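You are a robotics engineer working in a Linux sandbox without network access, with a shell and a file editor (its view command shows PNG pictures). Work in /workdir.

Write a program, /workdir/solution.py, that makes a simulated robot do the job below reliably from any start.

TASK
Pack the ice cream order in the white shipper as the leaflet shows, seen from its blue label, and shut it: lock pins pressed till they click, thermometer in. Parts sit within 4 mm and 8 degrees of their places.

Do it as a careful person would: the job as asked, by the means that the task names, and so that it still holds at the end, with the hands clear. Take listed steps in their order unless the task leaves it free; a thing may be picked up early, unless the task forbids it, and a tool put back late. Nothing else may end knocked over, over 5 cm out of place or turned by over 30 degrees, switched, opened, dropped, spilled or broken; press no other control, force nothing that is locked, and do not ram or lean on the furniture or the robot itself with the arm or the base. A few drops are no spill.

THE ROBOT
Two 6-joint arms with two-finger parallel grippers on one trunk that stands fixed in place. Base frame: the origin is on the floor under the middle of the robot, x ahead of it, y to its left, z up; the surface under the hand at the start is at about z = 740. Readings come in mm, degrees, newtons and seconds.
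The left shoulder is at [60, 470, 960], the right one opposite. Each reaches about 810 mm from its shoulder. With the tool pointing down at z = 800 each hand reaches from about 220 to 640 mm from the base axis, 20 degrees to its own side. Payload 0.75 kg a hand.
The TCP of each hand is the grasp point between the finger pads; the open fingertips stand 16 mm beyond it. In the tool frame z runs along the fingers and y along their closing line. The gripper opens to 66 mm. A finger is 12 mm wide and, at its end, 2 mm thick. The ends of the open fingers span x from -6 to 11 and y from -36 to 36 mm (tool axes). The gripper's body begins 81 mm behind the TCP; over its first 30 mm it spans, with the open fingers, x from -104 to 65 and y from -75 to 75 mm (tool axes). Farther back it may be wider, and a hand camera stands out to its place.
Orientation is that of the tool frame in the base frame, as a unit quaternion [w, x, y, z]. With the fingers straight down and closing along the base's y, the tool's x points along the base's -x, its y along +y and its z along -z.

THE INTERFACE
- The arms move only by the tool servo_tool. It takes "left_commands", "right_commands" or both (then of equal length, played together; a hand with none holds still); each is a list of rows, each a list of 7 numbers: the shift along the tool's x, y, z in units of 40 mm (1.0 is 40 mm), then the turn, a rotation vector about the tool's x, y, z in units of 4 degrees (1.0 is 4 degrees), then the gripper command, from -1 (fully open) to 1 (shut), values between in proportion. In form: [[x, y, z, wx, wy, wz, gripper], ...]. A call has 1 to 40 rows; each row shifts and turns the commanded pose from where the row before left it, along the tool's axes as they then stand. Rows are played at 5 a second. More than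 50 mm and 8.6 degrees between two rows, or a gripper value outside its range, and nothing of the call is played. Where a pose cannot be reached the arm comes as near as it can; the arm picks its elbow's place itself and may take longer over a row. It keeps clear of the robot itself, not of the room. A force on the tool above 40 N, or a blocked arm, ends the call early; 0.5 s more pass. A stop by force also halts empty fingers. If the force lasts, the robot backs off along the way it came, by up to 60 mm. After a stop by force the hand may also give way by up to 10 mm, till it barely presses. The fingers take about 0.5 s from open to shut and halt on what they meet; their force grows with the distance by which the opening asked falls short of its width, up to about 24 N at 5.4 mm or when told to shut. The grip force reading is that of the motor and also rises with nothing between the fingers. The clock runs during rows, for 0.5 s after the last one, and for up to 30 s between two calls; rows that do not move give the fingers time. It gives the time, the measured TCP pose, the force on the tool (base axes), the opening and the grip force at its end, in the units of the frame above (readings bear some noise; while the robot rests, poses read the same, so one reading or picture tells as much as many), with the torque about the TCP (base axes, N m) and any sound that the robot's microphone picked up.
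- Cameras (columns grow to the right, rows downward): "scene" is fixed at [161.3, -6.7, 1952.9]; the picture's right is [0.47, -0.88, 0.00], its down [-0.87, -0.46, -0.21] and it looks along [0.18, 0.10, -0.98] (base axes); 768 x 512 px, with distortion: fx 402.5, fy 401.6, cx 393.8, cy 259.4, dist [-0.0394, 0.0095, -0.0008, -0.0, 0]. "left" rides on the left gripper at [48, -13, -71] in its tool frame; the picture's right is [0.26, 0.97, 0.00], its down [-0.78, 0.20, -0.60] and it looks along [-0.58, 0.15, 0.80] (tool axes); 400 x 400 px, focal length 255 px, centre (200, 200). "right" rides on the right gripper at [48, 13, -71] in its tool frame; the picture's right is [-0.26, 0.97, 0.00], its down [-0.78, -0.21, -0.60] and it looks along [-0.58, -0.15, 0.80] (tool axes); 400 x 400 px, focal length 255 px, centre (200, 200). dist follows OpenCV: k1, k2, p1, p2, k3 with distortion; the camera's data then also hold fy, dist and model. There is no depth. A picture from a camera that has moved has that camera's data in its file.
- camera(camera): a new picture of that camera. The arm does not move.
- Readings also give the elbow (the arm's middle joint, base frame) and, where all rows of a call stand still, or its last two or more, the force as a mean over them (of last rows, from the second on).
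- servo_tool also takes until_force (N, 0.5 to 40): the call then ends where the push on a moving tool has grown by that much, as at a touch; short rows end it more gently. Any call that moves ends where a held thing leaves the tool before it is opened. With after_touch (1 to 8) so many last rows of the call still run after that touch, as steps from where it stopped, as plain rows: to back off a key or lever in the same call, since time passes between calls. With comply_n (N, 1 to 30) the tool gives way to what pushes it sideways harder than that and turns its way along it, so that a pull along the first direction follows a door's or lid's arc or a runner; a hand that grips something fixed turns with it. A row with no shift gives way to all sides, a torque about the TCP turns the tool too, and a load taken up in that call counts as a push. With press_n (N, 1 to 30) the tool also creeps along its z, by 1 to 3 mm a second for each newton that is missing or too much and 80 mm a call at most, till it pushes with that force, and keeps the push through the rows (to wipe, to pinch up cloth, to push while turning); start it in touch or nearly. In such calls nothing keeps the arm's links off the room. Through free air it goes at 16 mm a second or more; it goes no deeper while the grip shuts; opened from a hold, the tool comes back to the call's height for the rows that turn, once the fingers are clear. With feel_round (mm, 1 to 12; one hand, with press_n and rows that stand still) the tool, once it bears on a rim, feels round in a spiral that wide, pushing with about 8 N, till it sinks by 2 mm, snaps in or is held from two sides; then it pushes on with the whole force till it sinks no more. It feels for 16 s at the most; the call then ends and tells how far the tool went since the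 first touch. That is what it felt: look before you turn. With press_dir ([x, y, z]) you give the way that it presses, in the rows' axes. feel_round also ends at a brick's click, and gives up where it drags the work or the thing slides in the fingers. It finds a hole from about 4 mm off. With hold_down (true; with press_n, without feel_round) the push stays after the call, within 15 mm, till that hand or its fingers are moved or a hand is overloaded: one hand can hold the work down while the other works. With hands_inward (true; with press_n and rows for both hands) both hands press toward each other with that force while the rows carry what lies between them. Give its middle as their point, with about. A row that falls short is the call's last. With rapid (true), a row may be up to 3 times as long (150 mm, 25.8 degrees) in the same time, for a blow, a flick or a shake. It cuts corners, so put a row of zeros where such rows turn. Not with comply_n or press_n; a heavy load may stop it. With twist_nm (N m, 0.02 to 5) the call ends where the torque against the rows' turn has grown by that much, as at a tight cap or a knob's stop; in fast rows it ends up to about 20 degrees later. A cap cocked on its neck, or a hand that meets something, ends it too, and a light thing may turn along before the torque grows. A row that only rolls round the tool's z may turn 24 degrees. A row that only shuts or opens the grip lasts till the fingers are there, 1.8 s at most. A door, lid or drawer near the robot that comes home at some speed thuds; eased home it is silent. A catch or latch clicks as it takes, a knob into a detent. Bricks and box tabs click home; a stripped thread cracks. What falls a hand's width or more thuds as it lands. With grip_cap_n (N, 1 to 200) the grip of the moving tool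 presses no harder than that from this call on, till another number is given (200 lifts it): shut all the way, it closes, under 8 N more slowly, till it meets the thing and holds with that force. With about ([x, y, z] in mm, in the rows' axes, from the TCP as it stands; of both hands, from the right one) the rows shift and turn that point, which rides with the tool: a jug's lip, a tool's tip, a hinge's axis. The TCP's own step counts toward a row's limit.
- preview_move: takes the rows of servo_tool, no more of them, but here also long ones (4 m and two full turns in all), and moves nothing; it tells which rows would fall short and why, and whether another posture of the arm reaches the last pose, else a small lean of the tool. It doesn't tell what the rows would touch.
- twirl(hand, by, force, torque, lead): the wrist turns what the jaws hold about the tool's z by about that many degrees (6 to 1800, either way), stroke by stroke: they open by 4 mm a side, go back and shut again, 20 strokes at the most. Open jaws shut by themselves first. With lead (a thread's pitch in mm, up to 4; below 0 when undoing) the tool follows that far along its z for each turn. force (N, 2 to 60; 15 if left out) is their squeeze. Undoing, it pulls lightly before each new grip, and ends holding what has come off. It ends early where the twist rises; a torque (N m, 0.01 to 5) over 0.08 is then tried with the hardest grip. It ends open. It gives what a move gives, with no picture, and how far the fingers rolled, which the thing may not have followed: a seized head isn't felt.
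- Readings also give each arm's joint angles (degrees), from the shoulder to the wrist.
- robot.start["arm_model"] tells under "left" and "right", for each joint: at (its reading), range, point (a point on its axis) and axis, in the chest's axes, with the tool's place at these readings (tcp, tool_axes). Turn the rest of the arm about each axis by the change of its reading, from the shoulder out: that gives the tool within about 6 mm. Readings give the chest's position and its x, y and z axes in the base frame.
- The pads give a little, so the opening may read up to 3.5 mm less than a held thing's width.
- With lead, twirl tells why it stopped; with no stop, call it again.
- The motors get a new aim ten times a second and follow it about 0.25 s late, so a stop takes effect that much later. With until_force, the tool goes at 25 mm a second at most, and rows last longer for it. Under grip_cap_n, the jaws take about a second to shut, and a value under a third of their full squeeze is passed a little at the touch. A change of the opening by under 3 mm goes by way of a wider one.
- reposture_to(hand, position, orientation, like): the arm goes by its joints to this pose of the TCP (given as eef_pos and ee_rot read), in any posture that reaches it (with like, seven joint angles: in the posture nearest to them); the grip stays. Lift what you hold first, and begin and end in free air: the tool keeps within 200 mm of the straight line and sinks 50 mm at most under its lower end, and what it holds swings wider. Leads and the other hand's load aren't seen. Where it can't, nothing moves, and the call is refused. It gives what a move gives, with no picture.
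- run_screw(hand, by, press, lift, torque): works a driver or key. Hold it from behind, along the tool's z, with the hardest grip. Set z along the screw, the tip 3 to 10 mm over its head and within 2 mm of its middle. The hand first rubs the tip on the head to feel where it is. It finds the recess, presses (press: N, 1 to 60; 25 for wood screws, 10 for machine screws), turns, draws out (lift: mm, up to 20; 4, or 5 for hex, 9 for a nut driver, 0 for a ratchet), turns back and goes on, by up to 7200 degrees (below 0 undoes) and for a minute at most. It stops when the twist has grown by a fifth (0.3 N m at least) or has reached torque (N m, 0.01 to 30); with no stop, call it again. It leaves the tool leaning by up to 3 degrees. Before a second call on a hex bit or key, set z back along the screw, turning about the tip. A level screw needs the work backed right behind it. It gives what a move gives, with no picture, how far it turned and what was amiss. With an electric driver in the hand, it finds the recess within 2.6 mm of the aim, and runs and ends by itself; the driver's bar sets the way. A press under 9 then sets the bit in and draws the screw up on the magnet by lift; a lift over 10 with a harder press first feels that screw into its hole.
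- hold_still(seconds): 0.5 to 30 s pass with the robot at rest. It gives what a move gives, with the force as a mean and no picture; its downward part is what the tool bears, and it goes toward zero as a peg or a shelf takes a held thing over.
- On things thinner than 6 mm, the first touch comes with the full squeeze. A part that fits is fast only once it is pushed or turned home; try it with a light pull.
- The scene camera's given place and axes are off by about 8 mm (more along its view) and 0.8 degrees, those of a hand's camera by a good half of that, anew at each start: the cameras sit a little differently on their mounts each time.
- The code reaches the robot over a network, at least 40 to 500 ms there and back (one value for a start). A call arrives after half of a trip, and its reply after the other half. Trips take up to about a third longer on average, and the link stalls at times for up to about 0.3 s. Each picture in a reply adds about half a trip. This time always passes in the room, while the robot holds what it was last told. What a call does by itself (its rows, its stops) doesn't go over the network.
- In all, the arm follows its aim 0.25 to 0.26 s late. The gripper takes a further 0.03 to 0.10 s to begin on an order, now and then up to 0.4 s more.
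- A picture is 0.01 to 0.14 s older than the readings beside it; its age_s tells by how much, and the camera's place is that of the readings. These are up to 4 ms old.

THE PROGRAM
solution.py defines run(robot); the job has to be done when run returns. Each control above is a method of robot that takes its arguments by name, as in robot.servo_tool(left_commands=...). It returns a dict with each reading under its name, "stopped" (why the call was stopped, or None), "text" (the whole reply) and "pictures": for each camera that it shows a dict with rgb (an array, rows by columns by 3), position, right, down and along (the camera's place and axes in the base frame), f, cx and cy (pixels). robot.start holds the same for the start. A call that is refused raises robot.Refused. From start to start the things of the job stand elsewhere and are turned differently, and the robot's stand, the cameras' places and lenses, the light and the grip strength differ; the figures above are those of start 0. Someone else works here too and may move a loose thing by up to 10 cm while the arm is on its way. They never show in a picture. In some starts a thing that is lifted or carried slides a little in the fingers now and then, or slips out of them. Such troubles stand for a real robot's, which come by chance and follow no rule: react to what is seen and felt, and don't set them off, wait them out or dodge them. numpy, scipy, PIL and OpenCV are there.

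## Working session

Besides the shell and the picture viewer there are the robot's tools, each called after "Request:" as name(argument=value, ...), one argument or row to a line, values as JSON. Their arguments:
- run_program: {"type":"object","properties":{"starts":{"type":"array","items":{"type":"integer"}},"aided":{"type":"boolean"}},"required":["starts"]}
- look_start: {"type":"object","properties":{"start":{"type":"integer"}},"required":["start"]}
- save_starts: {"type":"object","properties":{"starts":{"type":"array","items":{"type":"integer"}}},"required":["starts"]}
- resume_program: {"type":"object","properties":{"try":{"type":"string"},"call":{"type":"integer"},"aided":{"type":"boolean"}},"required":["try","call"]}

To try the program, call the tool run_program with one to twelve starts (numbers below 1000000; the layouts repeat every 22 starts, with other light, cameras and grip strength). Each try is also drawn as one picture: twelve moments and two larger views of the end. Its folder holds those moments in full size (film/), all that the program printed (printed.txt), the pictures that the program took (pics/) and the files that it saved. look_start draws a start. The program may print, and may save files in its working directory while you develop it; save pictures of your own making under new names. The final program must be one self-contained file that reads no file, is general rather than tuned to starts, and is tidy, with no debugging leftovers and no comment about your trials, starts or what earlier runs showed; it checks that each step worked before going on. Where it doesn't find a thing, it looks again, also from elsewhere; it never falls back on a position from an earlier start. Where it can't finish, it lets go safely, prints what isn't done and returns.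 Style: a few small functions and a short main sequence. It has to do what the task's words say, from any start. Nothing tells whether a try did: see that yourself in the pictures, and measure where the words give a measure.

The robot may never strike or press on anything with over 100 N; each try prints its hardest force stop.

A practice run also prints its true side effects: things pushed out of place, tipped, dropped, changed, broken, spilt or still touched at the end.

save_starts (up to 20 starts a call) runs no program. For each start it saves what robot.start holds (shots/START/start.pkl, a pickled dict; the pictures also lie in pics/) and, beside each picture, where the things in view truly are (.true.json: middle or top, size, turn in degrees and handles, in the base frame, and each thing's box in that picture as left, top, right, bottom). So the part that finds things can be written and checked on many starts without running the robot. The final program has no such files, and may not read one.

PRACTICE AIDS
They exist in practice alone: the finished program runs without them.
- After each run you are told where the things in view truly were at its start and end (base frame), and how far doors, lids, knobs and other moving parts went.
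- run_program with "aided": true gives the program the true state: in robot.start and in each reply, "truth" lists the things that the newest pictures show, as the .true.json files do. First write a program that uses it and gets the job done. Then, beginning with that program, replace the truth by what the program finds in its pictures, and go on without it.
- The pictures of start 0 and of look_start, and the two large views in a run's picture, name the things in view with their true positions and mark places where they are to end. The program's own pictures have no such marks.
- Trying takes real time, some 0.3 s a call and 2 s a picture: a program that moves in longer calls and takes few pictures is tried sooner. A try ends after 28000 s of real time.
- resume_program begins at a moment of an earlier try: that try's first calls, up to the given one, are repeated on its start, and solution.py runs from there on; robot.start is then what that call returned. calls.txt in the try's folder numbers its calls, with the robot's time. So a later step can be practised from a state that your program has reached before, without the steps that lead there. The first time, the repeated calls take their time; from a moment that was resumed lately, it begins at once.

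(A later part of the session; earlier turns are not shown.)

```bash
cd /workdir; cat src/f_arm.py src/g_world.py src/h_moves.py
```

```text
# ---------------------------------------------------------------- moving an arm

FRICTION = np.array([0.15, 0.42, 0.38, 0.12, 0.22, 0.18])
GIVE = np.array([0.35, 0.27, 0.18, 0.7, 0.6, 1.0])  # degrees for each N m
PLAY = np.full(6, 0.07)


def camera_pose(position, right, down, along):
    u, _, v = np.linalg.svd(np.transpose([right, down, along]))
    pose = at(*position)
    pose[:3, :3] = u @ v
    return pose


class Arm:
    """An arm whose joints stand off their readings and trail their commands."""

    def __init__(self, robot, belief, name, side):
        self.robot, self.belief, self.name, self.side = robot, belief, name, side
        self.offset, self.play = belief.add([1.5, 1, 1, 3, 1.5, 3]), belief.add(PLAY)
        mount = camera_pose((48, -13 * side, -71), (0.257 * side, 0.9664, 0),
                            (-0.7754, 0.206 * side, -0.597), (-0.5768, 0.1535 * side, 0.8023))
        self.camera = Body(belief, self, mount, (3.2, 3.2, 7, 0.5, 0.5, 0.5))
        self.bias, self.friction = np.zeros(6), FRICTION.copy()
        self.other = self.command = self.work = self.held = self.grasp = None
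        self.opening, self.angles, self.shunned = OPEN, np.zeros(6), []
        self.read(robot.start)

    def read(self, reply):
        """Takes in a reply's readings; the tool's pose gives the joint angles more finely than they read."""
        w, x, y, z = reply[self.name + "_ee_rot"]
        read = at(*reply[self.name + "_eef_pos"])
        read[:3, :3] = Rotation.from_quat([x, y, z, w]).as_matrix()
        angles = np.delete(np.array(reply[self.name + "_joint angles"], float), 2)
        errors = to_step(inv(read) @ tool_pose(self.side, angles + 0.01 * np.eye(7, 6)))
        slopes = (errors[:6] - errors[6]) / 0.01
        angles -= np.linalg.solve(slopes @ slopes.T + 2 * np.eye(6), slopes @ errors[6])
        travel = abs(angles - self.angles).max()
        if travel > 0.06:
            self.belief.reset(self.play, PLAY)
            self.belief.widen(self.offset, np.full(6, 0.002 * np.sqrt(travel)))
        self.angles, self.width = angles, reply[self.name + "_grip_width"]

    @property
    def error(self):
        return self.belief.mean[self.offset] + self.belief.mean[self.play]

    @property
    def joints(self):
        return self.angles + self.error

    @property
    def pose(self):
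        return tool_pose(self.side, self.joints)

    def twists(self):
        twists = np.zeros((6, len(self.belief.mean)))
        frames = zip(link_frames(self.side, self.joints), JOINT_AXES)
        twists[:, self.offset] = twists[:, self.play] = np.transpose(
            [turning(frame, axis) * (-self.side if axis == Z else 1) for frame, axis in frames])
        return twists

    def parts(self):
        """The shapes of the arm with their poses, the two fingers first."""
        frames = link_frames(self.side, self.joints)
        return ([(FINGERS[s], frames[-1] @ at(y=s * self.width / 2)) for s in BOTH] + [(PALM, frames[-1])]
                + [(shape, frames[k]) for k, shape in LINKS.items()])

    def bearing(self, angles, push):
        """How far the command must lead the joints to push down with so many newtons."""
        heights = carry(tool_pose(self.side, angles + np.eye(7, 6)), FINGERTIP)[:, Z]
        return -GIVE * push * np.degrees(heights[:6] - heights[6]) / 1000

    def lead(self, angles, ways=0):
        """The command that holds the joints at these angles against their load, and their friction in these ways."""
        lever = 0.65 * np.sin(np.radians(angles[1] + 11)) + 0.43 * np.sin(np.radians(angles[1] + angles[2]))
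        sag = self.bearing(angles, self.held.kind.weight if self.held else 0) + [0, 1.45 * lever, 0.35, 0, 0, 0]
        return angles + self.bias - sag + ways * (self.friction + [0, 0.65 * abs(sag[1]), 0, 0, 0, 0])

    def take_command(self):
        """Gives the arm a command that is known exactly, where it stands."""
        self.bias = np.array([0, -0.2, 0, 0, 0, 0])
        self.command = tool_pose(self.side, self.lead(self.angles))
        x, y, z, w = Rotation.from_matrix(self.command[:3, :3]).as_quat().tolist()
        with contextlib.suppress(self.robot.Refused):
            self.read(self.robot.reposture_to(hand=self.name, position=self.command[:3, 3].tolist(),
                                              orientation=[w, x, y, z], like=np.insert(self.angles, 2, 0).tolist()))

    def send(self, commands):
        """Plays commanded poses, one for each row."""
        rows = []
        for command in commands:
            for pose in between(self.command, command, 48, 8.3):
                step = to_step(inv(self.command) @ pose) / [40, 40, 40, 4, 4, 4]
                rows.append([*step.tolist(), float(1 - 2 * self.opening / OPEN)])
                self.command = pose
        for first in range(0, len(rows), 40):
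            reply = self.robot.servo_tool(**{self.name + "_commands": rows[first:first + 40]})
            self.read(reply)
            self.other.read(reply)
            if self.work and any(sound in str(reply.get("heard")) for sound in ("snap", "click")):
                self.work.clicked = True
            if reply["stopped"] or "out of reach" in reply["text"]:
                self.take_command()
                raise Trouble(f"the {self.name} arm did not get there ({reply['stopped'] or 'out of reach'})")

    def follow(self, path, learn=True, push=0.0):
        """Goes through true joint angles, leading each joint by its friction, and rests without that lead."""
        stand, ways, commands = self.angles, np.zeros(6), []
        start = self.angles  #D
        path = np.unwrap([stand, *(np.asarray(path) - self.error)], period=360, axis=0)[1:]
        for angles in np.clip(path, JOINT_LOW - 2, JOINT_HIGH + 2):
            moves = abs(angles - stand) > 0.045
            ways, stand = np.where(moves, np.sign(angles - stand), ways), np.where(moves, angles, stand)
            commands.append(self.lead(angles, ways))
        commands += [commands[-1]] * 2 + [self.lead(angles)]
        self.send(tool_pose(self.side, commands + self.bearing(angles, push)))
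        short = np.clip((angles - self.angles) * ways, -0.6, 0.6)
        MOVES.append((self.side, learn, start, angles, self.angles, ways, self.lead(angles) - angles, self.lead(angles, 1) - self.lead(angles)))  #D
        if learn:
            self.bias += short * ways * 0.4
            self.friction = np.clip(self.friction + short * 0.1, FRICTION / 3, FRICTION * 2.5)

    def slide(self, pose, stride=12.0, learn=True):
        """Goes straight to a true pose."""
        path = solve_joints(self.side, between(self.pose, pose, stride))
        if np.isnan(path).any():
            raise Trouble(f"the {self.name} arm does not reach that far")
        self.follow(path, learn)

    def settle(self, pose, leeway, stride=12.0):
        """Goes straight to a true pose and corrects till it is there; a miss that lasts is met by aiming beyond."""
        lead = last = np.zeros(3)
        for tries in range(9):
            self.slide(at(*lead) @ pose, stride)
            miss = (self.pose - pose)[:3, 3]
            if norm(miss) > 22 or min(norm(last), miss @ unit(last)) > 9:
                raise Trouble(f"something is in the {self.name} hand's way")
            if norm(miss * [1, 1, 0.5]) < leeway * max(1, tries / 5):
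                break
            lead, last = np.clip(lead - miss / 2, -3, 3) if miss @ last > 0.7 * last @ last else lead / 2, miss

    def grip(self, opening):
        self.opening = float(np.clip(opening, 0, OPEN))
        self.send([self.command] * 2)


def joint_way(side, start, end):
    """Joint angles from start to end, a row apart; slower at both ends and where the arm is stretched."""
    poses = tool_pose(side, np.linspace(start, end, 9))
    steps = to_step(inv(poses[:-1]) @ poses[1:])
    rows = 8 * max(norm(steps[:, :3], axis=1).max() / 36, norm(steps[:, 3:], axis=1).max() / 7.5, 0.01)
    shares = [0.0]
    while (share := shares[-1]) < 1:
        elbow = start[2] + share * (end[2] - start[2])
        pace = np.clip(min((elbow - 16) / 34, 0.4 + 0.4 * rows * min(share, 1 - share)), 0.25, 1)
        shares.append(min(share + pace / rows, 1))
    return start + np.outer(shares[1:], end - start)


# ---------------------------------------------------------------- the table and what is on it

class Terrain:
    """A map of the heights of shapes on the table."""
    CORNER, SIZE = np.array([100, -900]), np.array([900, 2000])

    def __init__(self, parts):
        heights = np.zeros(self.SIZE[::-1], np.uint8)
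        solids = [carry(pose, solid.corners) for shape, pose in parts for solid in shape.solids]
        for corners in sorted(solids, key=lambda corners: corners[:, Z].max()):
            outline = cv2.convexHull((corners[:, :2] - self.CORNER).round().astype(np.int32))
            cv2.fillConvexPoly(heights, outline, int(np.clip(corners[:, Z].max() - TABLE + 0.5, 0, 255)))
        self.grown = {0: heights}

    def height(self, points, margin=0):
        """The greatest height within the margin of each point."""
        if margin not in self.grown:
            disc = cv2.getStructuringElement(cv2.MORPH_ELLIPSE, (2 * margin + 1,) * 2)
            self.grown[margin] = cv2.dilate(self.grown[0], disc)
        x, y = np.moveaxis(np.clip(points[..., :2] - self.CORNER + 0.5, 0, self.SIZE - 1).astype(int), -1, 0)
        return TABLE + self.grown[margin][y, x]

    def gap(self, points, margin):
        """How far each set of points stays above everything within the margin."""
        return (points[..., Z] - self.height(points, margin)).min(-1)


@dataclass(eq=False)
class Place:
    """Where a thing of a kind may rest, on a host or on the table.

    depth is the length of the way in, entry its stations, and drop the height at which it ends.
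    """
    kind: Kind
    host: Thing
    local: np.ndarray
    depth: float
    entry: tuple = ()
    drop: float = -2.0
    leeway: float = 3.3

    @property
    def pose(self):
        return self.host.pose @ self.local if self.host else self.local

    def misfit(self, pose):
        """How far a thing with this pose is from the place, and by what angle."""
        offset, middle = inv(self.pose) @ pose, self.kind.shape.middle
        cosine = offset[Z, Z] if self.kind.spins == ROUND else min(offset[Z, Z], abs(offset[X, X]))
        return norm(carry(offset, middle) - middle), np.degrees(np.arccos(np.clip(cosine, -1, 1)))

    def holds(self, thing, lenience=1.0):
        distance, angle = self.misfit(thing.pose)
        note("misfit", thing.name, distance, angle)  #D
        return max(distance, angle / 1.8) < self.leeway * lenience


def divider_entry(kind):
    """A divider goes in with one end first; that end is butted against its groove before the other comes down."""
    slant = about(Y, np.degrees(5 / kind.shape.high[X]))
    return at(z=44), at(-2, 0, 35) @ slant, at(-2, 0, 28) @ slant, at(2.5, 0, 28) @ slant, at(2, 0, 18)


# A brick passes the shipper's rim on the inside, then follows the wall down past the inner frame.
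BRICK_ENTRY = at(0, -2, 84), at(0, -2, 57), at(0, 1.3, 21)


def leaflet(shipper, lid):
    """The seats of each of the leaflet's steps. The label is on the shipper's -y side, so -x is its left."""
    return [[Place(LONG, shipper, at(z=18), 40, divider_entry(LONG))],
            [Place(SHORT, shipper, at(33 * s, 0, 18) @ about(Z, 90), 40, divider_entry(SHORT)) for s in BOTH],
            [Place(CUPS[flavour], shipper, at(x, 33.5 * s, 18), 44)
             for flavour, x in (("strawberry", -66.5), ("chocolate", 0), ("pistachio", 66.5)) for s in BOTH],
            [Place(BRICK, shipper, about(Z, yaw) @ at(0, y, 18), 79, BRICK_ENTRY, drop=3)
             for yaw, y in ((0, 88.5), (180, 88.5), (-90, 121.5), (90, 121.5))],
            [Place(LID, shipper, at(z=85), 15)],
            [Place(PIN, shipper, at(169 * s, 0, 70), 27, drop=1, leeway=11) for s in BOTH],
            [Place(THERMOMETER, lid, at(z=11.5), 44.5, drop=1)]]


class World:
    def __init__(self, robot):
        self.robot, self.belief, self.things = robot, Belief(), []
        self.left, self.right = self.arms = [Arm(robot, self.belief, *arm) for arm in (("left", 1), ("right", -1))]
        self.left.other, self.right.other = self.right, self.left
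        picture = robot.start["pictures"]["scene"]
        stand = camera_pose(*(picture[key] for key in ("position", "right", "down", "along")))
        self.scene = Body(self.belief, None, stand, (8, 8, 18, 0.7, 0.7, 0.7))
        self.shipper, self.lid = self.add("shipper", SHIPPER), self.add("lid", LID)
        self.rack, self.tray = self.add("divider rack", RACK), self.add("brick tray", TRAY)
        self.dividers = [self.add("long divider", LONG)] + [self.add("short divider", SHORT) for _ in BOTH]
        self.bricks = [self.add("ice brick", BRICK) for _ in TRAY_SLOTS]
        self.cups = [self.add(flavour + " cup", kind) for flavour, kind in CUPS.items() for _ in BOTH]
        self.pins = [self.add("lock pin", PIN) for _ in BOTH]
        self.thermometer = self.add("thermometer", THERMOMETER)
        self.steps = leaflet(self.shipper, self.lid)
        self.seats = sum(self.steps, [])
        self.room, self.berth, self.reserved = None, None, []

    def add(self, name, kind):
        self.things.append(Thing(self.belief, name, kind))
        return self.things[-1]

    def known(self):
        return [thing for thing in self.things if thing.found and getattr(thing.parent, "found", True)]

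    def open_seats(self, among=None):
        return [seat for seat in among or self.seats if all(thing.home is not seat for thing in self.things)]

    def parts(self, *but):
        return [(thing.shape, thing.pose) for thing in self.known() if thing not in but]

    def terrain(self, *but):
        return Terrain(self.parts(self.left.held, self.right.held, *but))

    def picture(self, arm=None, masked=True):
        """A view from an arm's camera, or else from the scene camera."""
        name, camera = (arm.name, arm.camera) if arm else ("scene", self.scene)
        screens = arm.parts()[:2] + arm.other.parts() if arm else self.left.parts() + self.right.parts()
        return View(self.robot.camera(camera=name)["pictures"][name], camera, screens * masked)

    def look(self, arm=None):
        """Takes a picture and fits all that it shows, the most telling things first."""
        view = self.picture(arm)
        counts = {thing: Marks(view, thing.shape, thing.pose, self.parts(thing)).count for thing in self.known()}
        for thing in sorted(counts, key=lambda thing: (thing.parent in self.arms, -counts[thing])):
            if counts[thing] >= FEW:
                covered = thing is self.shipper and self.lid.parent
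                view.shares[thing] = fit(view, thing, self.parts(thing), 0.85 if covered else MATCH)
        if self.lid.parent is self.shipper and view.shows(self.lid):
            view.shares[self.shipper] = view.shares[self.lid]
        for thing in view.shares:
            thing.misses = 0 if view.shows(thing) else thing.misses + (view.shows(thing, MISS) is False)
        seen(self, view)  #D
        return view


# ---------------------------------------------------------------- getting about

TRUNK = np.array([158.0, 808.0])  # x and z of the trunk's upper front edge
KNUCKLES = np.array([(0, 27, -18), (0, -27, -18), (0, 53, -75), (0, -53, -75), (-77, 0, -116), (40, 0, -93)])


def strain(arm, joints):
    """A cost for postures that grows toward the arm's limits and where it met trouble; infinite beyond the limits."""
    angles = joints - arm.error
    costs, allowed = np.full(angles.shape[:-1], np.inf), ((angles > JOINT_LOW) & (angles < JOINT_HIGH)).all(-1)
    angles = angles[allowed]
    room = norm(np.maximum(carry(tool_pose(arm.side, angles), KNUCKLES)[..., ::2] - TRUNK, 0), axis=2).min(1)
    _, _, elbow, roll, pitch, spin = angles.T
    excesses = [(52 - elbow) / 13, (37 - elbow) / 4, (elbow - 134) / 5, (30 - pitch) / 12,
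                abs(roll) / 90, abs(spin) / 150, (90 - room) / 8]
    costs[allowed] = (np.square(np.maximum(excesses, 0)).sum(0) + np.where(room > 62, 0, np.inf)
                      + sum(3 * np.exp(-norm(angles - other, axis=1) / 30) for other in arm.shunned))
    return costs


def homeward(arm, tool):
    """The way from the wrist to the shoulder."""
    return SHOULDER * [1, arm.side, 1] - carry(tool, [0, 0, -HAND])


def reaching(arm, tool, pivot, span):
    """The tool's pose, leant about a pivot as far as it takes to keep the wrist within a span of the shoulder."""
    for _ in range(3):
        way = homeward(arm, tool)
        axis = np.cross(carry(tool, [0, 0, -HAND]) - pivot, unit(way))
        lean = min(np.degrees(max(norm(way) - span, 0) / norm(axis)), 10)
        tool = to_pose(np.r_[pivot, unit(axis) * lean]) @ at(*-pivot) @ tool
    way = homeward(arm, tool)
    return at(*unit(way) * max(norm(way) - span, 0)) @ tool


def raised(arm, pose, height):
    """The pose lifted by a height, without stretching the arm any further if it is near its full length."""
    lifted = at(z=height) @ pose
    return reaching(arm, lifted, lifted[:3, 3], np.clip(norm(homeward(arm, pose)), 596, 600.5))


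def holding(arm, pose):
    """The tool's pose that gives the held thing a pose; at the end of the arm's reach the thing leans a little."""
    return reaching(arm, pose @ inv(arm.held.local), pose[:3, 3], 599)


def hand_points(arm):
    """Points all over the hand and what it holds, in the tool's frame."""
    points = [finger_points(max(arm.width, arm.opening)), PALM_POINTS]
    if arm.held:
        points.append(carry(arm.held.local, arm.held.shape.points[::5]))
    return np.vstack(points)


def elbow_room(arm, joints):
    """How far the arm keeps from the other one in each posture."""
    frames = link_frames(arm.side, joints)
    points = np.concatenate([carry(frames[-1], hand_points(arm)[::3]), carry(frames[-1], PALM.corners),
                             carry(frames[2], LINKS[2].points[::20])], -2)
    others = arm.other.parts() + [(thing.shape, thing.pose) for thing in [arm.other.held] if thing]
    return np.min([shape.distance(carry(inv(pose), points.reshape(-1, 3))).reshape(len(joints), -1).min(1)
                   for shape, pose in others], 0)


def way_to(world, arm, goal):
    """Joint angles up from where the hand is, over everything, and down to a pose."""
    terrain, points = world.terrain(), hand_points(arm)
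    for level in TABLE + np.arange(20 if arm.held else 110, 300, 15):
        up, down = (solve_joints(arm.side, np.array([raised(arm, end, height) for height in climb(
            level - carry(end, points)[:, Z].min())])) for end in (arm.pose, goal))
        over = joint_way(arm.side, up[-1], down[-1])
        if terrain.gap(carry(tool_pose(arm.side, np.vstack([up[-1], over])), points), 22).min() > 20:
            return np.vstack([up, over, down[::-1]])
    raise Trouble(f"the {arm.name} arm has no free way")


def climb(height):
    """Heights for the rows of a rise that begins gently."""
    heights = [0.0]
    while heights[-1] < height:
        heights.append(min(heights[-1] + min(5 + 0.6 * heights[-1], 25), height))
    return heights


def travel(world, arm, goal):
    """Takes the hand to a pose; the other arm steps back first if it is in the way."""
    path = way_to(world, arm, goal)
    if elbow_room(arm, path).min() < 45:
        step_back(world, arm.other)
    arm.follow(path)


def step_back(world, arm):
    arm.follow(way_to(world, arm, at(330, 450 * arm.side, 980) @ about(Y, 180)))


def park(world, arm):
    """Swings the arm off the table, where it hides nothing from the scene camera."""
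    arm.follow(way_to(world, arm, at(20, 250 * arm.side, 1020) @ about(Z, -100 * arm.side) @ about(Y, 180)))


FOCUS = np.array([12.0, 0.0, 70.0])


def viewpoint(world, arm, point, distance, dislike):
    """A cost and a free pose from which the arm's camera sees the point; dislike rates sight lines and postures."""
    yaw, pitch, roll, far = RANDOM.uniform([-180, -30, -20, 0.9], [180, 60, 20, 2.2], (4000, 4)).T
    turns = about(Z, yaw) @ about(X, roll) @ about(Y, 180 - pitch)
    eye = arm.camera.local[:3, 3]
    sights = carry(turns, unit(FOCUS - eye))
    poses = at(*(point - sights * far[:, None] * distance - carry(turns, eye)).T) @ turns
    joints = solve_joints(arm.side, poses)
    costs = strain(arm, joints) / 3 + np.nan_to_num(
        4 * abs(far - 1) + dislike(sights, joints) + abs(joints - arm.joints).max(1) / 120)
    best = np.argsort(costs)[:min(300, np.isfinite(costs).sum())]
    terrain, points = world.terrain(), carry(poses[best], np.vstack([finger_points(OPEN), PALM_POINTS]))
    rays = point - sights[best, None] * np.arange(50, 250, 8)[:, None]
    best = best[(terrain.gap(points, 22) > 25) & (abs(points[..., X] - 445).max(1) < 295) & (terrain.gap(rays, 4) > 0)]
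    for k in best:
        if elbow_room(arm, joints[k:k + 1]) > 60:
            if not arm.other.held or elbow_room(arm, way_to(world, arm, poses[k])).min() >= 45:
                return costs[k], poses[k]
    return np.inf, None


def from_above(sights, joints):
    return 8 * (1 + sights[:, Z])


def aslant(sights, joints):
    return 8 * abs(sights[:, Z] + 0.8)


def inspect(world, point, distance, dislike=from_above):
    """A view of a point by the free arm that can see it best, or else by the scene camera."""
    choices = [(*viewpoint(world, arm, point, distance, dislike), arm) for arm in world.arms if not arm.held]
    _, pose, arm = min(choices, key=lambda choice: choice[0])
    if pose is None:
        return world.look()
    arm.opening = OPEN
    travel(world, arm, pose)
    return world.look(arm)
```

```bash
cd /workdir; cat src/i_find.py src/j_plan.py
```

```text
# ---------------------------------------------------------------- finding things

AREA = (np.array([210.0, -720.0]), np.array([810.0, 880.0]))


def laden(world, thing):
    """The shape of a thing together with all that rides on it."""
    load = [Solid(*np.split(carry(part.local, solid.corners), 2), solid.colour)
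            for part in world.things if part.parent is thing for solid in part.shape.solids]
    return Shape(thing.shape.solids + load) if load else thing.shape


def resting_poses(terrain, stance, yaws, area, tile, stride):
    """Groups of poses, tile by tile and yaw by yaw, in which a thing may rest in an area."""
    steps = grid(*[np.arange(0, tile, stride)] * 2)
    for corner in grid(*(np.arange(low, high, tile) for low, high in zip(*area))):
        spots = corner + steps
        heights = terrain.height(spots[:, None] + grid([-3, 3], [-3, 3])).min(1)
        for yaw in yaws:
            yield at(*spots.T, heights) @ about(Z, yaw) @ stance


def yaws_for(kind, stance, step):
    """The yaws that make a difference to a thing in a stance."""
    return np.arange(0, 360 / len(kind.spins) if abs(stance[Z, Z]) > 0.9 else 360, step)


def haunts(world, kind, area):
    """For each stance, the groups of poses in which a thing may be in an area."""
    terrain = world.terrain()
    fittings = [world.rack.pose @ socket for socket in kind.sockets]
    fittings += [seat.pose for seat in world.open_seats() if seat.kind is kind and world.room]
    for stance in kind.stances:
        yaws = yaws_for(kind, stance, 24 if kind.shape.radius < 50 else 10)
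        yield [*resting_poses(terrain, stance, yaws, area, 210, 10), *(pose[None] for pose in fittings)]
        fittings = []


def tumbles(shape, point):
    """Groups of poses, turn by turn, in which a thing that fell may lie askew about a point."""
    shifts = at(*(point + grid(range(-30, 31, 10), range(-30, 31, 10), range(-30, 61, 10))).T)
    for yaw, pitch, roll in RANDOM.uniform([0, -30, 0], [360, 30, 110], (500, 3)):
        yield shifts @ about(Z, yaw) @ about(Y, pitch) @ about(X, roll) @ at(*-shape.middle)


def candidates(world, thing, views, area):
    """Likely poses of a lost thing in an area, best first, with their ratings."""
    def keep(rated, handicap=0.0):
        others = list(taken)
        for rating, pose in rated:
            if all(shape.distance(carry(inv(place) @ pose, thing.shape.bulk)) > 1.5 for shape, place in others):
                finds.append((rating - handicap, pose))
                others.append((thing.shape, pose))
        finds.sort(key=lambda find: -find[0])

    finds, taken, whole = [], world.parts(), laden(world, thing)
    for view in views:
        view.discount(taken)
    for groups in haunts(world, thing.kind, area):
        keep(hunt(views, whole, groups))
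        if finds and finds[0][0] > 0.35 and area is AREA:
            break
    if finds and thing.kind.tips and world.room and area is not AREA:
        keep(hunt(views, whole, tumbles(whole, carry(finds[0][1], whole.middle)), np.ones(6)), 0.04)
    note("candidates", thing.name, *[(round(float(r), 2), carry(p, thing.shape.middle).round(), round(float(np.degrees(np.arccos(np.clip(p[2, 2], -1, 1)))))) for r, p in finds[:3]], [getattr(v, "number", 0) for v in views][:4])  #D
    return finds


def examine(world, thing, pose):
    """Looks closely whether a thing has about this pose, twice if it is easily mistaken; gives the views."""
    if len(thing.kind.spins) == 1 and pose[:3, X] @ thing.pose[:3, X] < 0:
        pose = pose @ about(Z, 180)
    tricky = thing.kind in (PIN, THERMOMETER) or pose[Z, Z] < 0.9 or bool(world.room and thing.kind.tips)
    thing.put(pose)
    thing.loosen(6, 5, thing.kind.tips)
    thing.doubt([0, 0, 4 * tricky, 0, 0, 0], np.eye(4))
    thing.found, sights, views = True, [], []

    def sameness(lines, joints):
        return aslant(lines, joints) + sum(8 * np.exp(-3 * norm(lines - sight, axis=1)) for sight in sights)

    for least in (0.62, 0.62) if tricky else (MATCH,):
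        if thing.found:
            views.append(inspect(world, thing.middle, 150 + thing.shape.radius, sameness))
            sights.append(unit(thing.middle - views[-1].pose[:3, 3]))
            thing.found = bool(views[-1].shows(thing, least))
    return views


def find(world, thing, views, area):
    """Examines the likeliest places of a thing, and what lies around them, till one proves right."""
    for _, pose in candidates(world, thing, views, area)[:3]:
        fresh, spot = examine(world, thing, pose), thing.middle[:2]
        if not thing.found:
            for rating, nearby in candidates(world, thing, fresh, (spot - 210, spot + 200))[:1]:
                if rating > 0.3:
                    examine(world, thing, nearby)
        if thing.found:
            return


def find_again(world, thing):
    """Searches for a thing in its last place, then near that, then all over the table."""
    last = np.r_[np.clip(thing.middle[:2], *AREA), TABLE]
    fall = max(world.terrain(thing).gap(carry(thing.pose, thing.shape.corners), 0), 0)
    views = examine(world, thing, at(z=-fall) @ thing.pose) if thing.middle[Z] > TABLE else []
    if views and not thing.found:
        views += [inspect(world, last, 380), inspect(world, last, 380, aslant)]
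        find(world, thing, views, (last[:2] - 210, last[:2] + 200))
    for dislike in (from_above, aslant):
        if not thing.found:
            views = [inspect(world, point, 400, dislike) for point in grid([350, 550], range(-400, 700, 250), [TABLE])]
            for arm in world.arms:
                (step_back if arm.held else park)(world, arm)
            find(world, thing, [world.look()] + views, AREA)
    if not thing.found:
        raise Trouble(f"the {thing.name} is not to be found")


def find_furniture(world, view):
    """Finds the shipper, the lid and the two trays, with what stands in their slots."""
    for thing, load, slots in ((world.lid, [], []), (world.shipper, [], []),
                               (world.rack, world.dividers, RACK_SLOTS), (world.tray, world.bricks, TRAY_SLOTS)):
        for part, slot in zip(load, slots):
            part.put(thing.pose @ slot, thing)
            part.loosen(1.5, 0.5)
            part.found = True
        thing.shape = laden(world, thing)
        groups = resting_poses(Terrain([]), np.eye(4), range(0, 360 if load else 180, 12), AREA, 315, 15)
        thing.put(hunt([view], thing.shape, groups)[0][1])
        thing.loosen(25, 3)
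        thing.found = (fit(view, thing, [], 0.3) or 0) >= 0.3
        thing.shape = thing.kind.shape
        note("furniture", thing.name, thing.found, to_step(thing.pose))  #D


def fit_fingers(world, arm):
    """Learns how a hand's camera sits on its mount from where it sees the fingers."""
    fingers, view = Thing(world.belief, "fingers", Kind(fingers_shape(arm.width))), world.picture(arm, masked=False)
    fingers.put(arm.pose, arm)

    def share(ahead, least=2.0):
        belief.mean = prior + ties * (ahead - prior[depth])
        return fit(view, fingers, [], least) or 0

    belief, depth = world.belief, arm.camera.slot.start + Z
    prior, ties = belief.mean, belief.cov[depth] / belief.cov[depth, depth]
    fitted = share(max(range(-24, 25, 6), key=share), 0.92) >= 0.92
    belief.mean = belief.mean if fitted else prior
    note("fingers", fitted, world.belief.mean[arm.camera.slot])  #D
    return fitted


def calibrate(world, arm, points):
    """Learns the errors of an arm and its camera from views of the points in varied postures."""
    views, postures, fitted = [], [], False

    def sameness(sights, joints):
        return from_above(sights, joints) / 2 + sum(
            3 * np.exp(-norm((joints - other)[:, 3:] / [25, 25, 70], axis=1)) for other in postures)

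    for point in points:
        _, pose = viewpoint(world, arm, point, 380, sameness)
        if pose is not None:
            travel(world, arm, pose)
            fitted = fitted or fit_fingers(world, arm)
            views.append(world.look(arm))
            postures.append(arm.joints)
    note("offset", world.belief.mean[arm.offset], np.sqrt(np.diag(world.belief.cov))[arm.offset], world.belief.mean[arm.camera.slot])  #D
    return views


def label_odds(world, turn):
    """How blue the label's place is with the shipper's frame turned so; undecided if it cannot be seen."""
    def dislike(sights, joints):
        return 6 * norm(sights - unit(pose[:3, :3] @ [0, 1, -1]), axis=1) + 20 * (sights @ pose[:3, Y] < 0.2)

    pose = world.shipper.pose @ turn
    view = inspect(world, carry(pose, LABEL.middle), 280, dislike)
    pose = world.shipper.pose @ turn
    if unit(carry(pose, LABEL.middle) - view.pose[:3, 3]) @ pose[:3, Y] < 0.15:
        return 0.25
    return Marks(view, LABEL, pose, world.parts()).tint(view, pose, 0.25)


def find_label(world):
    """Turns the shipper's frame so that the blue label is on its -y side."""
    shipper = world.shipper
    near, far = sorted(about(Z, [0, 180]), key=lambda turn: -(shipper.pose @ turn)[:2, Y].sum())
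    odds = label_odds(world, near)
    note("label", odds)  #D
    if odds < 0.5:
        odds -= label_odds(world, far)
        note("label", odds)  #D
    if abs(odds) < 0.15:
        raise Trouble("the shipper's label is not to be seen")
    shipper.put(shipper.pose @ (near if odds > 0 else far))
    shipper.loosen(3, 1)


def survey(world):
    """Finds everything, and learns the arms' errors on the way."""
    world.belief.forget()
    for thing in world.things:
        thing.found = False
    for arm in world.arms:
        arm.take_command()
        park(world, arm)
    scene = world.picture()
    find_furniture(world, scene)
    rack, tray = world.rack.pose, world.tray.pose
    views = calibrate(world, world.left, [world.shipper.middle, world.lid.middle, world.shipper.middle,
                                          *carry(rack, [(130, 0, 0), (-50, 0, 0), (-230, 0, 0)])])[-3:]
    step_back(world, world.left)
    views += calibrate(world, world.right, carry(tray, [(50, 100, 40), (50, 0, 40), (0, 200, 40), (-100, 80, 0),
                                                        (-100, -150, 0), (100, -200, 0)]))[-3:]
    scene.pose = world.scene.pose
    for thing in world.things:
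        if not thing.found:
            find(world, thing, [scene] + views, AREA)
    find_label(world)
    corners = np.vstack([carry(thing.pose, thing.shape.corners) for thing in world.things[:4]])[:, :2]
    world.room = corners.min(0), np.array([BACK, corners[:, Y].max()])


# ---------------------------------------------------------------- choosing grasps and places

HOP = 4.0  # the cost of setting a thing down and taking it up again


def effort(arm, tools, lift):
    """The strain of holding and lifting with the tool at each pose."""
    lifted = at(z=lift) @ tools
    ways = homeward(arm, lifted)
    excess = np.maximum(norm(ways, axis=-1) - 598, 0)
    lifted[..., :3, 3] += unit(ways) * excess[..., None]
    lean = np.degrees(np.arccos(np.clip(-tools[..., Z, Z], -1, 1)))
    costs = sum(strain(arm, solve_joints(arm.side, ends)) for ends in (tools, lifted)) / 2 + np.square(lean / 35) + excess / 3
    return np.where((lean < 56) & (excess < 16), costs, np.inf)


def options(arm, kind, choices, pose, lift, terrain, slack):
    """Tool poses and costs for each spin and grasp of a thing at a pose, with the hand opened by the slack."""
    tools = pose[..., None, None, :, :] @ about(Z, kind.spins)[:, None] @ [grasp.pose for grasp in choices]
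    costs = (effort(arm, tools, lift) if arm else np.zeros(tools.shape[:-2])) + [grasp.cost / 2 for grasp in choices]
    usable = np.isfinite(costs)
    strokes = [min(slack, OPEN - grasp.width) for grasp in choices]
    spread = np.array([finger_points(grasp.width + stroke, stroke) for grasp, stroke in zip(choices, strokes)])
    fingers, palm = carry(tools[usable], spread[np.nonzero(usable)[-1]]), carry(tools[usable], PALM_POINTS)
    for points, margin, gap, cost in ((fingers, 1, -3, np.inf), (fingers, 1, 1, 6), (fingers, 4, 1, 1.5),
                                      (fingers, 9, 1, 0.7), (palm, 16, 4, np.inf), (palm, 22, 14, 1)):
        costs[usable] += np.where(terrain.gap(points, margin) < gap, cost, 0)
    return tools, costs


def taking(arm, kind, pose, terrain):
    return options(arm, kind, kind.grasps, pose, 30, terrain, SLACK)[1]


def handy(world, kind, pose, terrain):
    """Whether an arm could take a thing from a pose without much trouble."""
    return any(taking(arm, kind, pose, terrain).min() < 6 for arm in world.arms)


def leaving(arm, choices, place, terrain):
    """The costs of setting a thing in a place; strain counts for more where it has to fit into something."""
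    pose = at(z=np.clip(place.drop + 2, 0, 5)) @ place.pose
    return options(arm, place.kind, choices, pose, place.depth, terrain, 6)[1] * (1.5 if place.host else 1)


def free_sockets(world, thing):
    """The places in the rack that are free for a thing."""
    terrain, depth = Terrain(world.parts(thing)), thing.shape.solids[-1].corners[0, Z] or 12
    places = [Place(thing.kind, world.rack, socket, depth, leeway=10) for socket in thing.kind.sockets]
    return [place for place in places if terrain.gap(carry(place.pose, [thing.shape.bulk]), 9) > 0]


def free_places(world, thing, arms):
    """Places to set a thing aside, spread about where the arms reach best."""
    kind, terrain, places = thing.kind, Terrain(world.parts(thing) + world.reserved), free_sockets(world, thing)
    spots = grid(*(np.arange(low + 30, high - 30, 10) for low, high in zip(*world.room)))
    spots = spots[np.argsort(sum(np.square(norm(spots - SHOULDER[:2] * [1, arm.side], axis=1) - 430) for arm in arms))]
    heights = terrain.height(spots)
    spots = np.c_[spots, heights][(heights < TABLE + 10) & (terrain.height(spots, 22) < heights + 2)][:1500]
    turns = [about(Z, yaw) @ rest for rest in kind.rests for yaw in yaws_for(kind, rest, 30)]
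    for turn in turns:
        points = spots[:, None] + carry(turn, thing.shape.points[thing.shape.sharp][::3])
        left = spots[((points[..., :2] > world.room[0]) & (points[..., :2] < world.room[1])).all((1, 2))
                     & (terrain.height(points, 12).max(1) < spots[:, Z] + 2)]
        for _ in range(min(120 // len(turns), 40)):
            if len(left):
                places.append(Place(kind, None, at(*left[0]) @ turn, 0, leeway=10))
                left = left[norm(left - left[0], axis=1) > 25 + 3 * len(turns)]
    return places


def detours(world, thing, goals, arms):
    """The goals and places on the way to them, each with the cost of going on from there."""
    kind, terrain, stages = thing.kind, world.terrain(thing), free_places(world, thing, arms)
    ends = np.min([[leaving(arm, kind.grasps, goal, terrain).min(0) for arm in world.arms] for goal in goals], 0)
    holds = np.reshape([[taking(arm, kind, stage.pose, terrain).min(0) for arm in world.arms] for stage in stages],
                       (-1, *ends.shape))
    onward = np.full(len(stages), np.inf)
    for _ in range(3):
        carrying = np.minimum(ends, (holds + onward[:, None, None]).min(0, initial=np.inf))
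        onward = (holds + carrying).min((1, 2)) + HOP
    return dict(zip(stages, onward)) | dict.fromkeys(goals, 0)


def plan(world, thing, goals):
    """The arm and the grasp for the next move toward one of the goals, and the places where that move may end."""
    kind, terrain, stops = thing.kind, world.terrain(thing), dict.fromkeys(goals, 0)

    def finishing():
        return {arm: np.min([leaving(arm, kind.grasps, stop, terrain).min(0) + onward
                             for stop, onward in stops.items() if onward < np.inf], 0) for arm in world.arms}

    starts, ends = {arm: taking(arm, kind, thing.pose, terrain) for arm in world.arms}, finishing()
    giver, taker = (min(world.arms, key=lambda arm: costs[arm].min()) for costs in (starts, ends))
    if min((starts[arm] + ends[arm]).min() for arm in world.arms) > starts[giver].min() + ends[taker].min() + HOP:
        stops = detours(world, thing, goals, (giver, taker))
        ends = finishing()
    arm = min(world.arms, key=lambda arm: (starts[arm] + ends[arm]).min())
    note("plan", thing.name, arm.name, (starts[arm] + ends[arm]).min(), "start", starts[arm].min(), len(stops))  #D
    return arm, cheapest_grasp(thing, starts[arm] + ends[arm]), stops


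def cheapest_grasp(thing, costs, choices=None):
    if not np.isfinite(costs.min()):
        raise Unreachable(f"the {thing.name} cannot be grasped as it lies")
    spin, index = np.unravel_index(costs.argmin(), costs.shape)
    grasp = (choices or thing.kind.grasps)[index]
    return Grasp(about(Z, thing.kind.spins[spin]) @ grasp.pose, grasp.width)


def cheapest_stop(world, arm, stops):
    """The best place, and the spin there, for what an arm holds, as it lies in the hand."""
    terrain, holds = world.terrain(), [Grasp(inv(arm.held.local), arm.grasp.width)]
    if abs(to_step(arm.held.local @ arm.grasp.pose)).max() < 8:
        holds.append(arm.grasp)
    costs = {stop: leaving(arm, holds, stop, terrain).min(1) + onward for stop, onward in stops.items()}
    place = min(costs, key=lambda stop: costs[stop].min())
    if not np.isfinite(costs[place].min()):
        raise Trouble(f"the {arm.held.name} cannot be set down as it is held")
    note("stop", "seat" if place in world.seats else to_step(place.pose), costs[place].min(), stops[place])  #D
    return place, about(Z, place.kind.spins[costs[place].argmin()])
```

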